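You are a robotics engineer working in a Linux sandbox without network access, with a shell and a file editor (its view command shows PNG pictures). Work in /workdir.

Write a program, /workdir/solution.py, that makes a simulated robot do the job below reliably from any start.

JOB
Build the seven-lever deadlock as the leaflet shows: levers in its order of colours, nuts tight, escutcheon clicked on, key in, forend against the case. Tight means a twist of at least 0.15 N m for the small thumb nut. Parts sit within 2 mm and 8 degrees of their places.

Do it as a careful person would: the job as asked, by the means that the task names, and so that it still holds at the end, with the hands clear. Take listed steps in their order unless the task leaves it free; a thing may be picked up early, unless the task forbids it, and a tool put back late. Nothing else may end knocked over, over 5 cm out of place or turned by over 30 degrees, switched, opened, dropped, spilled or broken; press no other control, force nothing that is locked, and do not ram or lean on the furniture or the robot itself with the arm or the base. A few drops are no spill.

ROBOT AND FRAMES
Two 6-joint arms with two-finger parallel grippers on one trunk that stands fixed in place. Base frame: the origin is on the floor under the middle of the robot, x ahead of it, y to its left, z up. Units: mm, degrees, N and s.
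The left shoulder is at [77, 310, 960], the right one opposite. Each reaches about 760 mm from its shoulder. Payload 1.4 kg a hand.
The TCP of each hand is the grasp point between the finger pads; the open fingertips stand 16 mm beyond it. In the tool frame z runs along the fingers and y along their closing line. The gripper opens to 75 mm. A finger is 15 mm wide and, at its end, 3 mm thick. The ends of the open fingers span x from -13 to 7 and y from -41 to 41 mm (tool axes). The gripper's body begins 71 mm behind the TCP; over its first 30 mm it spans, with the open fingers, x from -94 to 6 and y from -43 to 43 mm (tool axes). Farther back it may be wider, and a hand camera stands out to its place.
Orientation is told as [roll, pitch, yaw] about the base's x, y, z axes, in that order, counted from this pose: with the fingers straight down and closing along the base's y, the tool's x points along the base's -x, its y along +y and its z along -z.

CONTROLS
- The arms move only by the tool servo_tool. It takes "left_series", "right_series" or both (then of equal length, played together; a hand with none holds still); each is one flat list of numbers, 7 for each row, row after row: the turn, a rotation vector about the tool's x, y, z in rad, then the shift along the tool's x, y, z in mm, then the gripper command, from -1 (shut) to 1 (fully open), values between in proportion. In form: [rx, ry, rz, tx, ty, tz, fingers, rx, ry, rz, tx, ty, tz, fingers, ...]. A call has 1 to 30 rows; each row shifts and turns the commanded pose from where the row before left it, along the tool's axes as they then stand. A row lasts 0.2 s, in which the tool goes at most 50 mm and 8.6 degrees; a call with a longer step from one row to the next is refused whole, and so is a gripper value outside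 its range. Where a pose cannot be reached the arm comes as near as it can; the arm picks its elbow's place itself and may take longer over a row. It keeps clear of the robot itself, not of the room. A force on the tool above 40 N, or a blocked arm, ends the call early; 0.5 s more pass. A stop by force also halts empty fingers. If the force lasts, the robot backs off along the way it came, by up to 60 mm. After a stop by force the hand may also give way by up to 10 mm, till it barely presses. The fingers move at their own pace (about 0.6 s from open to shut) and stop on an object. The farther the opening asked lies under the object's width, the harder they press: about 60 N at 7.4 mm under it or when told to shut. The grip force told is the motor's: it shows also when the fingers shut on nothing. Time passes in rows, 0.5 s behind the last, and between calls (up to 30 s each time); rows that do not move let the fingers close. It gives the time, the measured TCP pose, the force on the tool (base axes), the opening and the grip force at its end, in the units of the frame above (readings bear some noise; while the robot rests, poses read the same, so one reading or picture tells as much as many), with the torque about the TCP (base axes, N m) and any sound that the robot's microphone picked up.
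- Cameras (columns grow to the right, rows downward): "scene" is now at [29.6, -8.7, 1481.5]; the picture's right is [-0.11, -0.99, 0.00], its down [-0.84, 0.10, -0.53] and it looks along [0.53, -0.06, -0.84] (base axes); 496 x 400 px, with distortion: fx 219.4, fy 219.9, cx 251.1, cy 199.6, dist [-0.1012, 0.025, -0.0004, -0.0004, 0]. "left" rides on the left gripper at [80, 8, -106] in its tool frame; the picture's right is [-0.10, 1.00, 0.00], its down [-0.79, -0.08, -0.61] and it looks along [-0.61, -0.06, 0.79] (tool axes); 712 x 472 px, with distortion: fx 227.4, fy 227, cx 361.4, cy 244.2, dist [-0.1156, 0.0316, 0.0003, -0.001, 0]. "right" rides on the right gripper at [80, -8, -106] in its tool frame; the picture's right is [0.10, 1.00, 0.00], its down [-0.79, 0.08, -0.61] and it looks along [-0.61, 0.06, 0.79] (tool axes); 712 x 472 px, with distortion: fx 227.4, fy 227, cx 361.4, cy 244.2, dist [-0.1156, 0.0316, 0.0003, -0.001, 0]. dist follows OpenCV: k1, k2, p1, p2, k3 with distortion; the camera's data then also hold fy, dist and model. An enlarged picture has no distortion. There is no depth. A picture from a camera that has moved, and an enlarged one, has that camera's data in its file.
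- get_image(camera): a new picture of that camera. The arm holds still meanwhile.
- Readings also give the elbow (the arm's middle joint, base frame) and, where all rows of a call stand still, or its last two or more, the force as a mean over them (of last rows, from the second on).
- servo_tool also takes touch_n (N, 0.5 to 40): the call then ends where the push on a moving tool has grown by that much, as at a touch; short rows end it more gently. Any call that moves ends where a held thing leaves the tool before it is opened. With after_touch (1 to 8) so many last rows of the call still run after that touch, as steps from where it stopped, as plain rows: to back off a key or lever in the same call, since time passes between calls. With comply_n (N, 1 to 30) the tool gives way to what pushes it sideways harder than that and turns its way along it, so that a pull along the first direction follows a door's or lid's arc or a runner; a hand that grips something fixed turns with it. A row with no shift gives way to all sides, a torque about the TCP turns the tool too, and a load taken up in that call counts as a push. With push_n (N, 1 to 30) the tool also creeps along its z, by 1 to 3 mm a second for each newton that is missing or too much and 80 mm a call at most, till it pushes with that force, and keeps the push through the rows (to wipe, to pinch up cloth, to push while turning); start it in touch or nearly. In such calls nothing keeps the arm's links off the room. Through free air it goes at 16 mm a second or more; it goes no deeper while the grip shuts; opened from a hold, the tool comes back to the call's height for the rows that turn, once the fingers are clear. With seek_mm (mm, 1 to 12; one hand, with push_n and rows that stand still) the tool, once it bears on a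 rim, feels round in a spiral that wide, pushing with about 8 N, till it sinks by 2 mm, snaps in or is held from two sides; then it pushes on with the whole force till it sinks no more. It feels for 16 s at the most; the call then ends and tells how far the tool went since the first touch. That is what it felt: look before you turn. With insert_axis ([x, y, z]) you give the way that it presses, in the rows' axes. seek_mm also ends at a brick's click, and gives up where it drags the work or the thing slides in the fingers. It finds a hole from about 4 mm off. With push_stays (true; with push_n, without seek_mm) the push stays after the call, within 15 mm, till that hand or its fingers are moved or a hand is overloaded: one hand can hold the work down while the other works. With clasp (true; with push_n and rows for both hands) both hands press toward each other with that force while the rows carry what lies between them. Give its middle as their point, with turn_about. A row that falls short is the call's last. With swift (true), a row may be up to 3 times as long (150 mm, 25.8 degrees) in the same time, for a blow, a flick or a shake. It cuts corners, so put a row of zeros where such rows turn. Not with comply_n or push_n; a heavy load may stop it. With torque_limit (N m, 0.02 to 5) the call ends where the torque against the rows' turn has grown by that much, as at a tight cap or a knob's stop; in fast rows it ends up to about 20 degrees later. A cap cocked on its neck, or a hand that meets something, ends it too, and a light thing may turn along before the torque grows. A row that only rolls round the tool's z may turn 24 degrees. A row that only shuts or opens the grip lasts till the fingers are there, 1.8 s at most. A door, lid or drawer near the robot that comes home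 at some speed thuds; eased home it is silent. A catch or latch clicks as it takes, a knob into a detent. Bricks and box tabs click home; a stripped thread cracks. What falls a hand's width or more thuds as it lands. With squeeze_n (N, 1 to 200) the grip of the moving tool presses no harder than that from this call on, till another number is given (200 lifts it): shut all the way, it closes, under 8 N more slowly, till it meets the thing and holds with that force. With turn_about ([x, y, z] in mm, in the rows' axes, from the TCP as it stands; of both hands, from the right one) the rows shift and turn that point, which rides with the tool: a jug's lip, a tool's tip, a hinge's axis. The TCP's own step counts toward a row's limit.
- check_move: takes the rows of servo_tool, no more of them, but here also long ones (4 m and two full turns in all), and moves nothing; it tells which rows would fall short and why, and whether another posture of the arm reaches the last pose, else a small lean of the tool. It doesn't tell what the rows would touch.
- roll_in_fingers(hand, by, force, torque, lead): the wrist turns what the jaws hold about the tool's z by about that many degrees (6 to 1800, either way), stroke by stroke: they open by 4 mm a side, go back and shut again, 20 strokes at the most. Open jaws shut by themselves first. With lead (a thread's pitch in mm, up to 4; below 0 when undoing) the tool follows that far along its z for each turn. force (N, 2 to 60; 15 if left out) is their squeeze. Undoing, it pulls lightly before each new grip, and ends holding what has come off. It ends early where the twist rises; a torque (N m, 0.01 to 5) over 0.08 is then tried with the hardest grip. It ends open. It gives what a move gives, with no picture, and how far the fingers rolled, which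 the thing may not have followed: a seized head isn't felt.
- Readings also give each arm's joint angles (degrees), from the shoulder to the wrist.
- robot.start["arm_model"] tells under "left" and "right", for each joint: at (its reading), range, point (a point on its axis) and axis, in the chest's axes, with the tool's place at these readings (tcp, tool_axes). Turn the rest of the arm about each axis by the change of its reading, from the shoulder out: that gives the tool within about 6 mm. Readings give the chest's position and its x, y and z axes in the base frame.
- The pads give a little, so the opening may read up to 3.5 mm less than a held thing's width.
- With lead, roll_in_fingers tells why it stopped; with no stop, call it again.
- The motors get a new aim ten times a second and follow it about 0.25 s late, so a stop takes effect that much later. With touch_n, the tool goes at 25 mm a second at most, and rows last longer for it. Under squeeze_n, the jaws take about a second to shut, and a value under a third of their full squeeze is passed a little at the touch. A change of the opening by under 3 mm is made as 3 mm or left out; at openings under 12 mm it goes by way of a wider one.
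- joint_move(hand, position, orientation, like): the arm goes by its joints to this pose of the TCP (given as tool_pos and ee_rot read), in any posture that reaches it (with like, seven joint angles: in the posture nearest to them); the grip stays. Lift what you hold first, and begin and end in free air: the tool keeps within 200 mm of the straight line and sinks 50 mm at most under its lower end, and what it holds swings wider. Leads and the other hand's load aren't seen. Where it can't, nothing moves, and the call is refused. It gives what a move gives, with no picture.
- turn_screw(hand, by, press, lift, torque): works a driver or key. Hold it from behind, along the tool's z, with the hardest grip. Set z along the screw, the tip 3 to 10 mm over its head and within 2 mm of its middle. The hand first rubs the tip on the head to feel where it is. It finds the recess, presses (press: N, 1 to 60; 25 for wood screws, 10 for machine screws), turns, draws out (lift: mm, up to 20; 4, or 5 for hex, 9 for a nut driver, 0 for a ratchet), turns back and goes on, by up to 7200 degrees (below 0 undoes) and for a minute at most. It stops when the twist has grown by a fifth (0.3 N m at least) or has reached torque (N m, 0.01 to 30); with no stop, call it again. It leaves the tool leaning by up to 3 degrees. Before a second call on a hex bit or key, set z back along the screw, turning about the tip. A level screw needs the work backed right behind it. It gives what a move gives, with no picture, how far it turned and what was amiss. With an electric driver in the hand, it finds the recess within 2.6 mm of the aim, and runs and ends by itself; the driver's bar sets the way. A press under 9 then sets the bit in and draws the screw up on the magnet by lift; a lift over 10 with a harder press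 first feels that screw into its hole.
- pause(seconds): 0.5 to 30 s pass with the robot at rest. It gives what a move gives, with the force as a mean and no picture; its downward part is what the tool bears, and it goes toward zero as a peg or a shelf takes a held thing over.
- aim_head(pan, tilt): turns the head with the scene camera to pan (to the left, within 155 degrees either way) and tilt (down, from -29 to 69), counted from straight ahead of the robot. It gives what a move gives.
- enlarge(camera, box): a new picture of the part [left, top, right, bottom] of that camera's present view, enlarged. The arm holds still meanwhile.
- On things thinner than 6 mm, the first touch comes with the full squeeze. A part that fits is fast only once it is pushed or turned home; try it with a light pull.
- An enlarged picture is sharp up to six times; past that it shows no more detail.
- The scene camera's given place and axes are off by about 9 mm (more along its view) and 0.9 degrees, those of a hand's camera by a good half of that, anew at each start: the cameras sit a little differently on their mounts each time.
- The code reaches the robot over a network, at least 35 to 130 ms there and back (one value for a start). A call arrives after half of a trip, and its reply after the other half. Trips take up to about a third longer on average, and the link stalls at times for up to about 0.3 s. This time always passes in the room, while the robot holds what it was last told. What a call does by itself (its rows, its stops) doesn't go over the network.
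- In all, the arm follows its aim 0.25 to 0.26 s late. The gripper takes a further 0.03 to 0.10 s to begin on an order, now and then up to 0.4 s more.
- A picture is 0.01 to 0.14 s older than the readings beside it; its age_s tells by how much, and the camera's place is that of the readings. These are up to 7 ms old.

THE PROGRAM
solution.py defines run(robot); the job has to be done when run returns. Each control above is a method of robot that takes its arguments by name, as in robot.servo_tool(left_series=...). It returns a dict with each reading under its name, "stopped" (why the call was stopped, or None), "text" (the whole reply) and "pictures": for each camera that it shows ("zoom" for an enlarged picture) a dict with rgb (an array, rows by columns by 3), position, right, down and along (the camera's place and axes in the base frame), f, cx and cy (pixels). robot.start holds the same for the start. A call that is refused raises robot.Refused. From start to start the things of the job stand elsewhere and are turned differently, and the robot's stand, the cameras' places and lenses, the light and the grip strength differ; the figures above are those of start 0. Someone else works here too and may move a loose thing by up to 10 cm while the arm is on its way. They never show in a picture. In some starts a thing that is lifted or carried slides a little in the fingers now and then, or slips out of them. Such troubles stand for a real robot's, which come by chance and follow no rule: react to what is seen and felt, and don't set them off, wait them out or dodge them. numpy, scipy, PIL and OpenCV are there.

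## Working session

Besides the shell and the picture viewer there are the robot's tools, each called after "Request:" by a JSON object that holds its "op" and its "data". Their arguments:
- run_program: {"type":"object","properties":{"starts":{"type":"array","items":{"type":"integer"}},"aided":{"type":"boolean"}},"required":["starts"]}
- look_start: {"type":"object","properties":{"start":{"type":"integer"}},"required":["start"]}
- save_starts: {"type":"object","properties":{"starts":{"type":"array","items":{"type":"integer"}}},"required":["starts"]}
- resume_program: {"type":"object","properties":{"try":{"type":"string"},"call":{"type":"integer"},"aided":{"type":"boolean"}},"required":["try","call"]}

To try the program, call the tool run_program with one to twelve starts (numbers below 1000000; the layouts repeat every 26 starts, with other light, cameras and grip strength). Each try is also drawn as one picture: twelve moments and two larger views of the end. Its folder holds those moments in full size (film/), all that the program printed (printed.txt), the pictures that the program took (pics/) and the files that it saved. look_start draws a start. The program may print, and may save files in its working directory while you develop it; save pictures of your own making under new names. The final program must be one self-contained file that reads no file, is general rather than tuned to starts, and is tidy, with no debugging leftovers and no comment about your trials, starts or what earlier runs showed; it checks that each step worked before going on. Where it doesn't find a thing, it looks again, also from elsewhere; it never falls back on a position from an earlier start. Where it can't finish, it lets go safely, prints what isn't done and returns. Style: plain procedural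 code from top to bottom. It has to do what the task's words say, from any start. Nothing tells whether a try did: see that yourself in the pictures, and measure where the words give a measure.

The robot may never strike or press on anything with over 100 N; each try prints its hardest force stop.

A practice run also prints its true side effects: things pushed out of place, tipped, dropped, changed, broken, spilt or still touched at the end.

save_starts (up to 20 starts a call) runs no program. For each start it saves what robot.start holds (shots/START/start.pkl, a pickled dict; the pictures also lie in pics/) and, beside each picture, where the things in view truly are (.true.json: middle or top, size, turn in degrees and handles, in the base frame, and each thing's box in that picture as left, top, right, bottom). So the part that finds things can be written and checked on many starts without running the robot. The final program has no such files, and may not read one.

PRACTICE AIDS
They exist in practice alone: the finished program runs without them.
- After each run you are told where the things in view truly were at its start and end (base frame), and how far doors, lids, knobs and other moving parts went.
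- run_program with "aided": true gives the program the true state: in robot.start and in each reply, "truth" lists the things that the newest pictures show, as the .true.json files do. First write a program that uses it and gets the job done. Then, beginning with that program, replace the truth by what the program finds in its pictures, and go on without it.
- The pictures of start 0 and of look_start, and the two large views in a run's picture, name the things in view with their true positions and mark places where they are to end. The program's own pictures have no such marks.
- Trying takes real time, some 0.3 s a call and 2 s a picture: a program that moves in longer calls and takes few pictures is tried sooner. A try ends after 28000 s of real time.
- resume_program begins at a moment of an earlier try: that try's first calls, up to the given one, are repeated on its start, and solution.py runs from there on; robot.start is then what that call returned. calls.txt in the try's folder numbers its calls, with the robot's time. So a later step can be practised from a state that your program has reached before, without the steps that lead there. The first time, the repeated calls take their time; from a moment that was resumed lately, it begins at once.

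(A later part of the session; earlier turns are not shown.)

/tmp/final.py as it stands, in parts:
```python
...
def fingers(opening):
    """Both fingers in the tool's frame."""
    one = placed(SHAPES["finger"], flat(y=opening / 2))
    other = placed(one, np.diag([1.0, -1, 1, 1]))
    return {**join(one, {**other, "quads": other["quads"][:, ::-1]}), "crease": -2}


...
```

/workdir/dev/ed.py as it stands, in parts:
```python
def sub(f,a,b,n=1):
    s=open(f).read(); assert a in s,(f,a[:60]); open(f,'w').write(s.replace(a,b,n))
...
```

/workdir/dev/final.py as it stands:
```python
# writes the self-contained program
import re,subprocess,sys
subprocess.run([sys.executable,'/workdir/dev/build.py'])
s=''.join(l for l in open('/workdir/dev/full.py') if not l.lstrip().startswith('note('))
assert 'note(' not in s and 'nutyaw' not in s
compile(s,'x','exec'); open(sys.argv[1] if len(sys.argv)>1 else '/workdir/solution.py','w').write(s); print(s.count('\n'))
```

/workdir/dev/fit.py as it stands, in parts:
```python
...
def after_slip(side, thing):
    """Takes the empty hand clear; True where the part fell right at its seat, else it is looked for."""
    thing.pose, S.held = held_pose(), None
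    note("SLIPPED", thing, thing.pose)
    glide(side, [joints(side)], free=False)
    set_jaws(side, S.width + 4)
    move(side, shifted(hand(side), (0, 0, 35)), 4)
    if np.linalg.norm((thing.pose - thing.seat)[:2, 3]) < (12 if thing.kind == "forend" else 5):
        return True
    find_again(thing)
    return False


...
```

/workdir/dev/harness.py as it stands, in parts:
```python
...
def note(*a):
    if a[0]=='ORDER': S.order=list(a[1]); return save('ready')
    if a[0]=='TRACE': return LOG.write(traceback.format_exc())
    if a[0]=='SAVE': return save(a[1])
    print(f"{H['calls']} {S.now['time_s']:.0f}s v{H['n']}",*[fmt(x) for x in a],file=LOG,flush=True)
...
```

```bash
cd /workdir/dev; cat grasp.py
```

```text
from look import *

# ---------------------------------------------------------------- choosing a grip and picking up
# For each kind: where the fingers go (x, y, height of their tips), the axis that they close along, the width there, and a cost.
GRIPS = {
    "guide": [(0, 0, 12, "x", 16, 0), (0, 0, 12, "y", 18, 0)],
    "slide": [(-5.5, 0, 11, "x", 4.9, 0), (-5.5, 0, 11, "y", 4.9, 2), (47, 0, 3, "y", 25.6, 1)],
    "lever": [(0, -2.5, -2, "x", 62, 0), (-8, 0, -2, "y", 24, 2), (23, 0, -2, "y", 24, 4), (-11, 0, 0.4, "y", 24, 3)],
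    "cover": [(0, 0, -1.5, "y", 58, 0), (-15, 0, -1.5, "y", 58, 1), (15, 0, -1.5, "y", 58, 1)],
    "nut": [(0, 0, 3, "round", 20.5, 0)],
    "escutcheon": [(0, 0, 6.5, "x", 21.6, 0), (0, 0, 6.5, "y", 26.6, 1)],
    "key": [(0, 0, 52, "x", 3.7, 0)],
    "forend": [(0, y, 24, "x", 4, abs(y) / 20) for y in (-36, -28, -20, 34)],
}
# For a part that lies turned over: the point that the pads close on, the axis that they close along, and the width there.
X_AXIS, Y_AXIS, Z_AXIS = np.eye(3)
SITES = {
    "guide": [((0, 0, 11), X_AXIS, 16), ((0, 0, 11), Y_AXIS, 18), ((0, 0, 11.25), Z_AXIS, 22.5),
              *[site for d in (-7, 7) for site in (((0, d, 11), X_AXIS, 16), ((d, 0, 11), Y_AXIS, 18))]],
    "slide": [((-5.5, 0, 17), X_AXIS, 4.9), ((36, 0, 6.6), Z_AXIS, 13.3), ((36, 0, -2), Y_AXIS, 25.6), ((-45, 0, -1), Y_AXIS, 20),
              *[((34, 0.9 * sign, 5.5), (0, 0.788 * sign, 0.616), 28.4) for sign in (-1, 1)]],
    "lever": [((23, 0, 1.3), Y_AXIS, 24), ((-11, 0, 1.3), Y_AXIS, 24), ((0, -2.5, 1.3), X_AXIS, 62),
              *[((x, y, 1.3), Z_AXIS, LEVER) for x in (0, -16, 22) for y in (-13, 13)]],
    "cover": [((x, 0, 2), Y_AXIS, 58) for x in (-25, 0, 25)],
    "nut": [((0, 0, 7), X_AXIS, 20.5), ((0, 0, 7), Y_AXIS, 20.5)],
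    "escutcheon": [((0, 0, 8), X_AXIS, 21.6), ((0, 0, 8), Y_AXIS, 26.6)],
    "key": [((0, 0, 29), Y_AXIS, 5.5), ((0, 0, 59), Y_AXIS, 25.6), ((0, 0, 57), X_AXIS, 3.7)],
    "forend": [((0, -23.75, 13.75), Y_AXIS, 40.5), ((0, 33.75, 13.75), Y_AXIS, 20.5), ((0, -10, 17), Z_AXIS, 34)],
}
TOPPLES = {"slide": (38, 0, 6.6), "nut": (0, 0, 7), "escutcheon": (0, 0, 8), "key": (0, 0, 59)}    # where a part on its side is pushed over
CLOSING = {"x": (90, -90), "y": (0, 180), "round": range(0, 360, 20)}
TIP_CORNERS = np.array([(-12.9, 0, 7), (-5.6, 0, 15.2), (-3, 0, 16), (5, 0, 16), (6.2, 0, 15.2)])
DROP = {"lever": 9.0, "cover": 4.0, "slide": 3.0, "nut": 8.0, "key": 23.0}    # how far above its seat a part may be let go
TIPPING = {"lever": 78, "cover": 78, "key": 70, "slide": 23, "forend": 2}    # from how many degrees off a rest a part still falls into it, if not 12
SHORT = {"forend": 7.0}    # how far short of its seat a part is let go, to be pushed home
LEANS = (0, -10, -17, -24, -31, -38, -45, -52, 12, 24, 31, 38)
GRIP_REACH = 650.0    # how far from under a shoulder a part on the top can be gripped
SQUEEZE = 40.0
HOVER = 35.0
BACK_OFF = 18.0


def grip_pose(yaw, lean, x, y, tip, roll=0.0):
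    """The tool's pose that has the pads on the upright line through x, y and the lowest fingertips at the height tip."""
    G = tool_pose((0, 0, 0), yaw, lean) @ flat(yaw=roll) @ flat(-0.4, 0, -10)
    return shifted(G, (x, y, tip - apply(G, TIP_CORNERS)[:, 2].min()))


def lean_cost(lean):
    return 0.04 * abs(lean) + 0.01 * max(abs(lean) - 20, 0) ** 2


def sites_of(thing, rest):
    """Where a part that lies in that rest can be held, as in GRIPS."""
    if rest[2, 2] == 1:
        return GRIPS[thing.kind]
    return [(*apply(rest, point) - (0, 0, 7.5), "xy"[int(abs(rest[1, :3] @ axis) > 0.5)], width, min(2 * k, 10))
            for k, (point, axis, width) in enumerate(SITES[thing.kind]) if abs(rest[2, :3] @ axis) < 0.1 and apply(rest, point)[2] > 0]


def grips_of(thing, rest, z, fine=False):
    """The ways to hold a part that lies in that rest at height z, each with the tool's pose in its frame; a skew grip only serves to carry it."""
    upright, grips = rest[2, 2] == 1, []
    twists = (0, -12, 12, -22, 22, -32, 32) if fine and (not upright or thing.kind in ("guide", "slide", "escutcheon")) else (0,)
    leans = (*range(-58, 33, 3), 34, 35, 36, 37, 38) if fine else LEANS if upright else (0, -20, 20, -35, -45, -51, 32)
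    own = None if upright else maps_of([placed(thing.shape, TOP @ rest)])
    for x, y, tip, axis, width, cost in sites_of(thing, rest):
        tips = {max(tip, TABLE + 0.4 - z)} if z < TABLE + 0.1 or not thing.perched else {max(tip, -2), max(tip, 0.6)}
        for low, yaw, lean in product(tips, CLOSING[axis], leans):
            if upright or hand_room(own, TOP @ grip_pose(yaw, lean, x, y, low), width + 1.5, "tight") > 0:
                grips += [SimpleNamespace(pose=inv(rest) @ grip_pose(yaw + twist, lean, x, y, low), width=width, skew=abs(twist),
                                          cost=cost + 2 * (low > min(tips)) + lean_cost(lean) * (1 if upright else 0.3) + 0.2 * abs(twist),
                                          grounded=0 < low < 0.5, seats=(upright or thing.kind == "key") and not twist) for twist in twists]
    return grips


def camera_rise(T):
    """How much higher than the fingers at T the hand's camera is."""
    return T[2, :3] @ (80, 0, -106)


def hover_over(T):
    """The pose above T from which the hand's camera looks well down on what lies there."""
    return shifted(T, (0, 0, max(HOVER, 95 - camera_rise(T))))


def dip_of(T, spare):
    """How much lower the lower finger of a tilted hand is for being open by spare; it slides up as it shuts."""
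    return abs(T[2, 1]) * (spare / 2 + 3)


def openings(grip, T, maps):
    """The openings with which the fingers have room round a part, each with a cost."""
    for spare, cost in ((18, 0), (12, 1), (9, 3), (26, 1)):
        opening, around = min(grip.width + spare, 75), maps[int(abs(T[2, 1]) > 0.3)]
        if min(hand_room(around, T, opening, "near") + dip_of(T, spare), hand_room(maps[1], T, grip.width, "tight") + dip_of(T, 0)) > 0.2:
            yield cost + dip_of(T, spare), opening


def pick_cost(side, grip, P, maps, close=False):
    """What speaks against taking a thing at P with that grip, and the opening for it."""
    T = P @ grip.pose
    cost = reach_cost(side, (T, hover_over(T)), close)
    for more, opening in openings(grip, T, maps) if cost < np.inf else ():
        more += trunk_cost(side, T, opening, close)
        if more < np.inf:
            return cost + more, opening
    return np.inf, 0


def way_in(thing):
    """The direction from a part's seat to where it comes free."""
    return thing.seat[:3, 0 if thing.kind == "forend" else 2]


def release_height(maps, T, width):
    """How far above its seat a part has to be let go for the fingers to have room."""
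    return max(-min(hand_room(maps, T, width + spare, "tight") for spare in (0, 3)), 0)


def seat_cost(side, grip, thing, maps):
    """What speaks against seating a thing with that grip, and the seat, turned as is best where it is round."""
    best = (np.inf, thing.seat)
    for yaw in () if not grip.seats else CLOSING["round"] if thing.kind == "nut" else (0,):
        seat = thing.seat @ flat(yaw=yaw)
        T, entry = (shifted(seat @ grip.pose, way_in(thing) * d) for d in (SHORT.get(thing.kind, 0), thing.clear + 4))
        cost = reach_cost(side, (T, entry, shifted(entry, (0, 0, 15)))) + max(-camera_rise(T), 0)
        if cost < best[0] and camera_rise(T) > (-45 if thing.kind == "key" else -9):
            drop = release_height(maps, T, grip.width)
            tight = max(-hand_room(maps, T, grip.width + 3, "near") - drop, 0)
            if drop < DROP.get(thing.kind, 0.5):
                best = min(best, (cost + 0.8 * drop + 0.1 * min(tight, 20), seat), key=lambda option: option[0])
    return best


def free_spots(thing, top):
    """Places among the kit's things where the bare top has room for a part and a hand, those near the lock and the part first."""
    size = np.linalg.norm(np.ptp(corners(thing.shape, np.eye(4)), axis=0)) / 2
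    room = bare_room(top)
    spots = [np.array(p) for p in product(range(240, 620, 30), range(-420, 421, 30)) if cv2.pointPolygonTest(S.ground, p, True) > size / 2]
    spots = [p for p in spots if map_at(room, p[None]) > size + 16]
    spots = sorted(spots, key=lambda p: np.linalg.norm(p - (370, thing.seat[1, 3])) + 0.5 * np.linalg.norm(p - thing.pose[:2, 3]))
    return [flat(*spot, TABLE, yaw) for spot in spots[:12] + spots[12::4] for yaw in range(0, 360, 15)]


def lay_pose(thing, held, width, rest):
    """The pose on a level top, with the hand clear of it, from which a part that is held so settles into that rest; None where there is none."""
    own, axis = thing.shape["quads"].reshape(-1, 3), np.cross((rest @ held)[:3, 2], (0, 0, -1))
    tips = both_sides(TIP_CORNERS, width + 7)
    falls = thing.kind in ("key", "lever") and not is_squat(thing, rest)
    for angle in () if falls else range(TIPPING.get(thing.kind, 12) + 1):
        P = pose(R=rot(angle * axis / (np.linalg.norm(axis) + 1e-6))) @ rest
        points = apply(P, own)
        P = shifted(P, -np.r_[points[:, :2].min(0) / 2 + points[:, :2].max(0) / 2, points[:, 2].min()])
        if bulk(P @ held, width + 12)[:, 2].min() > 0 and apply(P @ held, tips)[:, 2].min() > (-3.5 if abs((P @ held)[2, 1]) < 0.3 else 0):
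            return P
    return None


def lay_cost(side, T, opening, maps):
    """What speaks against laying the held thing down with the hand at T."""
    cost = reach_cost(side, (T, shifted(T @ flat(z=-BACK_OFF), (0, 0, 30))))
    if cost < np.inf and hand_room(maps, shifted(T, (0, 0, 4)), opening, "near") > 0:
        return cost + trunk_cost(side, T @ flat(z=-BACK_OFF), opening)
    return np.inf


def onward_grips(thing, rest, maps):
    """Each hand's best grips on a part that lies in that rest on the top, by which it can be seated or turned nearer to upright."""
    alone = (maps_of([placed(thing.shape, TOP @ rest)]), maps_of([ROBOT]))
    grips = [grip for grip in grips_of(thing, rest, TABLE) if any(openings(grip, TOP @ rest @ grip.pose, alone))]
    better = [R for R in RESTS[thing.kind] if R[2, 2] > rest[2, 2] + 0.1]
    turns = [[15 * (2 - R[2, 2]) for R in better if lay_pose(thing, grip.pose, grip.width, R) is not None] for grip in grips]
    options = []
    for side in SIGN:
        costs = [(grip.cost + min([seat_cost(side, grip, thing, maps)[0], *turn]), side, grip) for grip, turn in zip(grips, turns)]
        options += [option for option in sorted(costs, key=lambda option: option[0])[:6] if option[0] < np.inf]
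    return options


def plan_by_spot(thing, picks, maps):
    """The best of the picks with a pose on the top from which another grip takes the part further; None where there is none."""
    spots, options, now = free_spots(thing, maps[1]["tight"]), [], rest_of(thing)
    for rest in RESTS[thing.kind]:
        gain = rest[2, 2] - now[2, 2]
        lays = [(plan, lay_pose(thing, plan.grip.pose, plan.grip.width, rest)) for plan in picks if gain > -0.1]
        lays = [(plan, P) for plan, P in lays if P is not None][:16]
        onward = onward_grips(thing, rest, maps[1]) if lays else []
        for L in spots if onward else ():
            after = min([cost + pick_cost(side, grip, L @ rest, maps)[0] for cost, side, grip in onward] + [35 if gain > 0.1 else np.inf])
            for plan, P in lays if after < np.inf else ():
                cost = after - 40 * gain + plan.here + lay_cost(plan.side, L @ P @ plan.grip.pose, plan.opening, maps[1])
                if cost < np.inf:
                    options.append((cost, L @ P, plan))
                    break
    if not options:
        return None
    _, spot, plan = min(options, key=lambda option: option[0])
    plan.spot = spot
    return plan


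def plan_for(thing, fine=False):
    """The best grip that takes the thing to its seat, or else to a spot on its way there; None where there is none."""
    wide, rest, picks = 5 if fine else 10, rest_of(thing), []
    maps = [height_maps(without, wide) for without in (None, thing)]
    for side in SIGN:
        for grip in grips_of(thing, rest, (thing.pose @ inv(rest))[2, 3], fine):
            cost, opening = pick_cost(side, grip, thing.pose, maps, fine)
            if cost < np.inf:
                cost += grip.cost + 4 * sum(side == other and gap(grip.pose, G)[1] < 20 for other, G in thing.missed)
                there, seat = seat_cost(side, grip, thing, maps[1])
                picks.append(SimpleNamespace(side=side, grip=grip, opening=opening, seat=seat, spot=None, here=cost, there=there, wide=wide))
    best = min(picks, key=lambda plan: plan.here + plan.there + (plan.side != S.working), default=None)
    if best and best.there == np.inf:
        best = plan_by_spot(thing, sorted(picks, key=lambda plan: plan.here), maps)
    return best if best or fine else plan_for(thing, True)


def way_out(side, thing):
    """The sideways shift after which the held thing can rise without catching on something taller."""
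    maps = height_maps()
    own = apply(thing.pose, surface(thing.shape["quads"], 2.0))
    own[:, 2] = own[:, 2].max()
    if headroom(maps["near"], own) < 0:
        ring = [np.array([np.cos(a), np.sin(a), 0]) for a in np.arange(12) * np.pi / 6]
        for shift in (length * way for length in range(4, 30, 4) for way in ring):
            free = all(headroom(maps["near"], own + shift + 3 * way) > 0 for way in ring[::3])
            if free and hand_room(maps, shifted(hand(side), shift + (0, 0, 3)), S.width, "near") > 0:
                return shift
    return np.zeros(3)


def pick(thing, plan):
    """Takes the thing as planned; False where it is not where the plan has it, or was not caught."""
    side, grip, expected = plan.side, plan.grip, thing.pose
    S.arms[side].opening = plan.opening
    try:
        travel(side, hover_over(thing.pose @ grip.pose))
    except Stuck:
        thing.missed += [(side, grip.pose)] * 2
        return False
    if not locate(side, thing):
        find_again(thing)
        return False
    mm, degrees = gap(expected, thing.pose)
    maps = [height_maps(without, plan.wide) for without in (None, thing)]
    if mm > 6 or degrees > 8 or pick_cost(side, grip, thing.pose, maps, True)[1] < plan.opening:
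        if mm < 6 and degrees < 8:
            thing.missed.append((side, grip.pose))
        return False
    T = thing.pose @ grip.pose
    dip = dip_of(T, plan.opening - grip.width)
    caught = move(side, shifted(T, (0, 0, 14 + dip)), within=2.0) and move(side, shifted(T, (0, 0, dip)), 3, within=1.3)
    if caught:
        if dip > 0.3:
            glide(side, line(side, hand(side), shifted(T, (0, 0, -1)), 2), free=False)
        elif grip.grounded:
            glide(side, line(side, T, shifted(T, (0, 0, -5)), 2), free=False)
            place_hand(side, shifted(hand(side), (0, 0, apply(T, TIP_CORNERS)[:, 2].min() - 0.4 - apply(hand(side), TIP_CORNERS)[:, 2].min())))
        note("at grip", inv(T) @ hand(side))
        S.in_hand = inv(hand(side)) @ T @ inv(grip.pose)
        S.width = set_jaws(side, 0, SQUEEZE)
        note("gripped", S.width, grip.width)
        caught = max(grip.width - 4, 0.8) < S.width < grip.width + 3 + 0.3 * grip.skew
    if not caught:
        thing.missed.append((side, grip.pose))
        set_jaws(side, plan.opening)
        move(side, hover_over(T))
        if len(thing.missed) % 2 == 0:
            find_again(thing)
        return False
    S.in_hand = shifted(S.in_hand, (0, (inv(grip.pose) - S.in_hand)[1, 3], 0))
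    if thing.stand is not None:
        S.stands.append(placed(thing.stand, thing.pose))
    S.held, thing.home, thing.stand = thing, thing.pose, None
    aside = way_out(side, thing)
    if aside.any():
        note("way out", aside)
        glide(side, line(side, shifted(hand(side), (0, 0, 3)), shifted(hand(side), aside + (0, 0, 3)), 2), free=False)
    move(side, shifted(hand(side), (0, 0, 30 if thing.kind == "key" else 16)), 4)
    if grip.seats and thing.kind not in ON_EDGE:
        find_in_hand([look(side, corners(thing.shape, held_pose(), 10))])
    return True


def let_go(side, maps, most_rise=0.0, back_off=0.0):
    """Takes the load off, rises till the fingers have room, opens them as far as there is room, and lifts the hand clear."""
    start, width = hand(side), S.width + 1.0
    glide(side, [joints(side)] * 2, free=False)
    wanted, rise = min(-finger_room(maps["tight"], start, width + 3), most_rise), 0.0
    for _ in range(4):
        short = wanted - (hand(side) - start)[2, 3]
        if wanted > 0.3 and short > 0.3:
            rise += short
            glide(side, line(side, hand(side), shifted(start, (0, 0, min(rise, wanted + 4))), 1), free=False)
    T, thing = hand(side), S.held
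    thing.pose, S.held = T @ S.in_hand, None
    spare = max(s for s in (3, 5, 8, 12) if s == 3 or min(finger_room(maps["tight"], T, width + d + 1) for d in (s / 2, s)) > -0.3)
    note("let go", wanted, (T - start)[2, 3], spare)
    set_jaws(side, width - 0.4 + spare)
    if back_off and tilt_of(T) < 160:
        T = T @ flat(z=-back_off)
        move(side, T, 2)
    move(side, shifted(T, (0, 0, 30)), 4)


def set_down(side, spot=None):
    """Puts the held thing on the bare top, in the given pose or wherever there is room."""
    thing, maps = S.held, height_maps()
    if spot is None:
        lays = [P for P in (lay_pose(thing, inv(S.in_hand), S.width, rest) for rest in RESTS[thing.kind]) if P is not None]
        spots = [L @ lays[0] for L in free_spots(thing, maps["tight"])] if lays else []
        spot = min(spots, key=lambda P: lay_cost(side, P @ inv(S.in_hand), S.width + 12, maps), default=thing.home)
    T = spot @ inv(S.in_hand)
    T = shifted(T, (0, 0, max(TABLE - apply(T, TIP_CORNERS)[:, 2].min(), 0)))
    travel(side, shifted(T, (0, 0, 15)))
    move(side, shifted(T, (0, 0, 8)), 2, within=1.5)
    for start, end in ((8, 1), (1, -3), (-3, -7), (-7, -11), (-11, -15)):
        glide(side, line(side, shifted(T, (0, 0, start)), shifted(T, (0, 0, end)), 2), free=False)
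        if (hand(side) - T)[2, 3] > end + 3.5:
            break
    note("set down", thing, inv(T) @ hand(side))
    place_hand(side, shifted(hand(side), (0, 0, (T - hand(side))[2, 3])))
    let_go(side, maps, back_off=BACK_OFF)
    if tilt_of(thing.pose @ inv(rest_of(thing))) > 25 or not is_squat(thing, rest_of(thing)):
        find_again(thing)
    else:
        put_level(thing)


def sweeps(thing, top):
    """Ways for the fingertips that draw a far part nearer, tip one off its side, or drag it toward free room: a cost, the start and the shift."""
    own, normal = apply(thing.pose, surface(thing.shape["quads"], 2.0)), thing.pose[:3, 0 if thing.kind == "key" else 2]
    middle, room = apply(thing.pose, TOPPLES[thing.kind]) if thing.kind in TOPPLES else own.mean(0), bare_room(top)
    level = normal * (1, 1, 0) / (np.linalg.norm(normal[:2]) + 1e-9)
    out = (middle - (80, np.copysign(300, middle[1]), 0)) * (1, 1, 0) / GRIP_REACH
    if np.linalg.norm(out) > 1:
        behind = middle + out * (((own - middle) @ out).max() + 4)
        ways = [(np.r_[behind[:2], max(own[:, 2].max() - 8, TABLE + 1)], rot((0, 0, yaw)) @ out * -75) for yaw in (0, -20, 20)]
    elif thing.kind in TOPPLES and abs(normal[2]) < 0.85:
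        middle[2] = own[:, 2].max() - 17
        ways = [(middle - 27 * way, 48 * way + (0, 0, 20)) for way in (-level, level)[:1 + (thing.kind == "key")]]
    else:
        spots = own[list({np.argmax(own[:, 2] - 0.7 * np.linalg.norm((own - p)[:, :2], axis=1)) for p in (middle, middle_of(thing))})]
        ways = [(spot - (0, 0, 4), length * flat(yaw=yaw)[:3, 0]) for spot, length, yaw in product(spots, (10, 20, 35), range(0, 360, 30))]
    ways = [way for way in ways if min(headroom(top, own + s * way[1]) for s in (0.3, 0.6, 1)) > min(headroom(top, own), 0) - 1.5]
    ways = [way for way in ways if cv2.pointPolygonTest(S.ground, (middle + way[1])[:2], True) > -20 or way[1] @ (TOP[:3, 3] - middle) > 0]
    return [(0.05 * abs(middle[0] + shift[0] - 400) - map_at(room, own + shift).clip(0, 20).mean(), start, shift) for start, shift in ways]


def nudge(thing):
    """Shifts a part that no grip fits with the shut fingers, where they have room for that."""
    maps, options = height_maps(thing), []
    slants = ((0, 0), (-20, 0), (-40, 0), (36, 0), *product((-38, -58, -64, 58), (-90, 90)))
    for (cost, start, shift), side, yaw, (lean, roll) in product(sweeps(thing, maps["tight"]), SIGN, range(-120, 121, 20), slants):
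        T = grip_pose(yaw, lean, *start, roll)
        poses = [shifted(T, s * shift + (0, 0, 4)) for s in (0, 0.3, 0.6, 1)]
        cost += reach_cost(side, (hover_over(T), T, poses[-1])) + max(trunk_cost(side, P, 30) for P in poses) + lean_cost(lean)
        if cost < np.inf and min(hand_room(maps, P, 0, "near") for P in poses) > 0:
            options.append((cost + abs(T[:3, 0] @ shift) / 15, side, T, shift))
    if options:
        _, side, T, shift = min(options, key=lambda option: option[0])
        note("nudge", thing, side, T, shift)
        S.arms[side].opening, expected = 20.0 if abs(T[2, 1]) > 0.5 else 30.0, middle_of(thing)
        travel(side, hover_over(T))
        if locate(side, thing):
            T = shifted(T, middle_of(thing) - expected)
            set_jaws(side, 0)
            move(side, shifted(T, (0, 0, 12)), 4, within=1.5)
            glide(side, line(side, hand(side), T, 2) + line(side, T, shifted(T, shift), 2.5), free=False)
            glide(side, [joints(side)] * 2, free=False)
            move(side, shifted(hand(side), (0, 0, 30)), 4)
            thing.pose = shifted(thing.pose, shift * (0.7, 0.7, 0))
```

```bash
cd /workdir/dev && cat > e.py <<'EOF'
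from ed import *
sub('fit.py','''    note("SLIPPED", thing, thing.pose)
''','''    note("SLIPPED", thing, thing.pose)
    print(f"The {thing.kind} slipped out of the fingers.")
''')
EOF
cat ed.py; python3 e.py && cd /workdir && python3 dev/final.py && diff solution.py dev/final_078.py; grep -n "#" solution.py | cut -c1-190; grep -n "print(\|Slipped" solution.py; awk 'length>160' solution.py | wc -l
python3 - <<'EOF'
import ast,re
s=open('/workdir/solution.py').read(); t=ast.parse(s)
names=[n.name for n in t.body if isinstance(n,(ast.FunctionDef,ast.ClassDef))]
for n in t.body:
    if isinstance(n,ast.Assign):
        names+=[x.id for tg in n.targets for x in ast.walk(tg) if isinstance(x,ast.Name)]
    if isinstance(n,(ast.Import,ast.ImportFrom)): names+=[a.asname or a.name for a in n.names]
loads={x.id for x in ast.walk(t) if isinstance(x,ast.Name) and isinstance(x.ctx,ast.Load)}
print('unused',[n for n in names if n not in loads]); print('dups',{n for n in names if names.count(n)>1})
for f in [n for n in t.body if isinstance(n,ast.FunctionDef)]:
    st={x.id for x in ast.walk(f) if isinstance(x,ast.Name) and isinstance(x.ctx,ast.Store)}|{a.arg for a in f.args.args}
    ld={x.id for x in ast.walk(f) if isinstance(x,ast.Name) and isinstance(x.ctx,ast.Load)}
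    u=st-ld-{'_'}
    if u: print(f.name,u)
EOF
```

```text
def sub(f,a,b,n=1):
    s=open(f).read(); assert a in s,(f,a[:60]); open(f,'w').write(s.replace(a,b,n))
def between(f,a,b,new):
    s=open(f).read(); i=s.index(a); j=s.index(b,i) if b else len(s); open(f,'w').write(s[:i]+new+s[j:])
2528 lines
2497
2279d2278
<     print(f"The {thing.kind} slipped out of the fingers.")
16:# ---------------------------------------------------------------- poses
74:# ---------------------------------------------------------------- arm kinematics
143:# ---------------------------------------------------------------- solid shapes
144:# A shape is a dict: "quads" (its faces, for hiding), "ends" (its edges), "sides" (the two face normals at each edge).
238:# ---------------------------------------------------------------- the kit
239:# Each part's frame lies under its middle, with the axes that it has in the lock.
240:# The lock's frame lies on the table under the case: x runs toward the bolt, y toward the levers.
350:# The turns in which a part may come to lie when it falls, and all its rests: upright, and turned so.
363:# What some of the parts rest on at first, in the part's frame, and how high it holds them.
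370:# Flat outlines by which each kind is searched for on the whole top.
382:# The guide stands loose in its pocket: the fingers keep out of this room round it.
384:# The wall at the bench's left end, with a margin for the arm, in the lock's frame.
386:# The trunk that carries the arms, and the head's mast.
391:# ---------------------------------------------------------------- fitting shapes to pictures
392:# A view is an enlarged picture with its pinhole data, its edge gradients and the camera's pose as read.
393:REACHES = (6, 4, 2.5, 1.5, 1)    # pixels within which edges are sought, round by round
644:# ---------------------------------------------------------------- working the robot
645:STIFFNESS = np.array([80.0, 80, 80, 10, 10, 10])    # N m for each radian that a joint is off its aim
646:FRICTION = np.array([0.14, 0.38, 0.32, 0.25, 0.18, 0.26])    # degrees by which a joint trails its aim
647:MOST_SAG = np.array([14.0, 14, 14, 2, 2, 2])    # mm and degrees by which the hand may be aimed beyond its goal
648:S = SimpleNamespace()    # all that is known: the last readings, the arms, the things
844:# ---------------------------------------------------------------- room for the hands
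1031:# ---------------------------------------------------------------- finding things
1032:# A thing has a kind, a pose, a shape, and a stand (a shape in its frame) while it rests on one.
1035:FINGER_REACH = 1.3    # mm by which the fingers reach beyond their fitted outline
1036:ON_EDGE = ("key", "forend")    # parts that stand on edge, and show only that edge to the hand that holds them
1037:# How a part may be tilted that leans on something.
1039:# Where the colour of a lever, of the guide and of a nut is read.
1654:# ---------------------------------------------------------------- choosing a grip and picking up
1655:# For each kind: where the fingers go (x, y, height of their tips), the axis that they close along, the width there, and a cost.
1666:# For a part that lies turned over: the point that the pads close on, the axis that they close along, and the width there.
1681:TOPPLES = {"slide": (38, 0, 6.6), "nut": (0, 0, 7), "escutcheon": (0, 0, 8), "key": (0, 0, 59)}    # where a part on its side is pushed over
1684:DROP = {"lever": 9.0, "cover": 4.0, "slide": 3.0, "nut": 8.0, "key": 23.0}    # how far above its seat a part may be let go
1685:TIPPING = {"lever": 78, "cover": 78, "key": 70, "slide": 23, "forend": 2}    # from how many degrees off a rest a part still falls into it, if not 12
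1686:SHORT = {"forend": 7.0}    # how far short of its seat a part is let go, to be pushed home
1688:GRIP_REACH = 650.0    # how far from under a shoulder a part on the top can be gripped
2022:# ---------------------------------------------------------------- putting parts in
2023:# For each kind: where the fingertips push it home, their opening, the part's axis that they close along, and the force.
2327:# ---------------------------------------------------------------- the nuts
2411:# ---------------------------------------------------------------- the job
655:class Slipped(Exception):
735:                raise Slipped
2279:    print(f"The {thing.kind} slipped out of the fingers.")
2318:        except Slipped:
2474:    print(f"Stopped: {why}. Not done: {undone}.")
2480:        print(f"The hands could not be taken clear: {more}.")
2495:        print("The deadlock is built.")
0
unused ['run']
dups set()
```

```bash
cd /workdir/dev; cat act.py
```

```text
from itertools import product
from types import SimpleNamespace
from parts import *
from see import *

# ---------------------------------------------------------------- working the robot
STIFFNESS = np.array([80.0, 80, 80, 10, 10, 10])    # N m for each radian that a joint is off its aim
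FRICTION = np.array([0.14, 0.38, 0.32, 0.25, 0.18, 0.26])    # degrees by which a joint trails its aim
MOST_SAG = np.array([14.0, 14, 14, 2, 2, 2])    # mm and degrees by which the hand may be aimed beyond its goal
S = SimpleNamespace()    # all that is known: the last readings, the arms, the things


class Stuck(Exception):
    """The job cannot go on."""


class Slipped(Exception):
    """The held part has left the fingers."""


def command(control, **args):
    reply = getattr(S.robot, control)(**args)
    S.now.update(reply)
    S.clicks += "click" in reply["text"] or "snap" in reply["text"]
    return reply


def read_joints(side):
    return inverse(side, read_pose(S.now, side))


def joints(side):
    """The arm's true joint angles."""
    return read_joints(side) + S.arms[side].offset


def hand(side):
    return forward(side, joints(side))


def camera(side):
    return hand(side) @ S.arms[side].mount


def aim_for(side, q):
    """The aim at which the arm comes to rest with the true joint angles q: joint angles as read, and a shift and turn on top of them."""
    arm = S.arms[side]
    return np.r_[np.clip(q - arm.offset, Q_LOW, Q_HIGH), arm.sag]


def aim_pose(side, aim):
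    T = forward(side, aim[:6])
    return pose(T[:3, 3] + aim[6:9], rot(aim[9:]) @ T[:3, :3])


def learn_sag(side, q, gain):
    """Corrects later aims by how far the arm has come to rest from the joint angles q."""
    arm, A, B = S.arms[side], hand(side), forward(side, q)
    arm.sag = np.clip(arm.sag + gain * np.r_[B[:3, 3] - A[:3, 3], rotvec(B[:3, :3] @ A[:3, :3].T)], -MOST_SAG, MOST_SAG)


def anchor(side):
    """Sets the arm's aim afresh, near where it is."""
    arm = S.arms[side]
    arm.aim = aim_for(side, joints(side))
    T = aim_pose(side, arm.aim)
    turn = Rotation.from_matrix(T[:3, :3] @ FINGERS_DOWN).as_euler("xyz", degrees=True)
    try:
        command("joint_move", hand=side, position=T[:3, 3].tolist(), orientation=turn.tolist(), like=S.now[side + "_joint angles"])
    except S.robot.Refused:
        arm.aim = np.r_[read_joints(side), np.zeros(6)]


def steps(side, a, b):
    """Poses from the aim a to the aim b, none farther from the last than a row can go."""
    mm, degrees = gap(aim_pose(side, a), aim_pose(side, b))
    if mm < 45 and degrees < 8 and abs(b - a)[:6].max() < 12:
        return [aim_pose(side, b)]
    return steps(side, a, (a + b) / 2) + steps(side, (a + b) / 2, b)


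def send(side, aims, **options):
    """Plays aims as rows; False where the arm was stopped or fell short."""
    arm = S.arms[side]
    rows, last, C = [], arm.aim, aim_pose(side, arm.aim)
    for aim in aims:
        for T in steps(side, last, aim):
            D, C = inv(C) @ T, T
            rows.append([*np.radians(rotvec(D[:3, :3])), *D[:3, 3], arm.opening / 37.5 - 1])
        last = aim
    for k in range(0, len(rows), 30):
        reply = command("servo_tool", **{side + "_series": np.ravel(rows[k:k + 30]).tolist()}, **options)
        gone = S.held is not None and ("left the tool" in reply["text"] or reply[S.working + "_opening"] < 0.4 * S.width)
        if gone or reply["stopped"] or "out of reach" in reply["text"]:
            arm.aim, arm.lost = np.r_[read_joints(side), np.zeros(6)], True
            if gone:
                raise Slipped
            return False
    arm.aim = last
    return True


def glide(side, goals, free=True, extra=0.0):
    """Leads the arm through true joint angles, aiming ahead of them by the joints' friction and sag, and by extra.

    False where it was stopped, or was held back on a way that should be free.
    """
    arm = S.arms[side]
    q, aims = joints(side), []
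    for goal, more in zip(goals, np.broadcast_to(extra, (len(goals), 6))):
        arm.way = np.clip(arm.way + (goal - q) / 0.04, -1, 1)
        aims.append(aim_for(side, goal + arm.way * FRICTION + more))
        q = goal
    done = send(side, aims)
    if done and free:
        if gap(hand(side), forward(side, q))[0] > 18:
            arm.sag, arm.lost = np.zeros(6), True
            send(side, [aim_for(side, joints(side))] * 2)
            return False
        learn_sag(side, q, 0.45)
    return done


def eased(n):
    return 0.5 - 0.5 * np.cos(np.pi * np.arange(1, n + 1) / n)


def line(side, A, B, pace):
    """Joint angles along a straight way, about pace mm a row."""
    mm, degrees = gap(A, B)
    return [inverse(side, blend(A, B, s)) for s in eased(int(max(mm / pace, degrees / 4)) + 2)]


def settle(side, T):
    """Brings the hand to T from close by, with a fading shake that frees the joints from their friction."""
    arm, goal = S.arms[side], inverse(side, T)
    shake = [FRICTION * (1, 1, -1, 1, 1, 1) * size * (-1) ** k for k, size in enumerate(np.linspace(2.3, 0.7, 8)) for _ in range(2)]
    arm.way = np.zeros(6)
    done = send(side, [aim_for(side, goal + step) for step in (*shake, 0)])
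    if done:
        learn_sag(side, goal, 0.7)
    return done


def move(side, T, pace=8.0, within=None):
    """Moves the hand straight to T, and corrects till it is within so many mm."""
    if gap(hand(side), T)[0] > 4 or within is None:
        if not glide(side, line(side, hand(side), T, pace)):
            return False
    for _ in range(3):
        if within is None or gap(hand(side), T)[0] < within:
            break
        if not settle(side, T):
            return False
    return True


def set_jaws(side, opening, squeeze=200.0):
    arm = S.arms[side]
    arm.opening = float(np.clip(opening, 0, 75))
    send(side, [arm.aim], squeeze_n=squeeze)
    return S.now[side + "_opening"]


def load_angles(side, force, point=None):
    """How far the joints' aims must lie beyond them for the hand to press with that force (N) at that point."""
    T = hand(side)
    moment = np.zeros(3) if point is None else np.cross(point - T[:3, 3], force)
    return np.degrees(jacobian(side, joints(side)).T @ np.r_[force, moment] / 1000 / STIFFNESS)


def lens_pixels(name, P):
    """Where points (camera frame) lie in a camera's plain picture."""
    lens = S.lenses[name]
    xy = np.clip(P[:, :2] / np.maximum(P[:, 2:], 10), -2, 2)
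    r2 = (xy ** 2).sum(1, keepdims=True)
    return xy * (1 + lens["dist"][0] * r2 + lens["dist"][1] * r2 ** 2) * lens["f"] + (lens["cx"], lens["cy"])


def enlarge(name, low, high):
    """An enlarged picture that holds the pixels from low to high."""
    size = S.lenses[name]["size"]
    half = size * np.clip(((high - low) / size).max(), 1 / 6, 1) / 2
    mid = np.clip((low + high) / 2, half, size - half)
    return command("enlarge", camera=name, box=[int(v) for v in (*(mid - half), *(mid + half))])["pictures"]["zoom"]


def eye(name):
    """The true pose of a camera."""
    return S.head if name == "scene" else camera(name)


def look(name, points):
    """An enlarged view round the points (base frame)."""
    uv = lens_pixels(name, apply(inv(eye(name)), points))
    uv = np.clip(uv, 0, S.lenses[name]["size"])
    return {**make_view(enlarge(name, uv.min(0), uv.max(0))), "pose": eye(name), "name": name}


def corners(shape, T, margin=0.0):
    points = np.concatenate([shape["quads"].reshape(-1, 3), shape["ends"].reshape(-1, 3)])
    low, high = points.min(0) - margin, points.max(0) + margin
    return apply(T, [np.where([k & 1, k & 2, k & 4], high, low) for k in range(8)])
```

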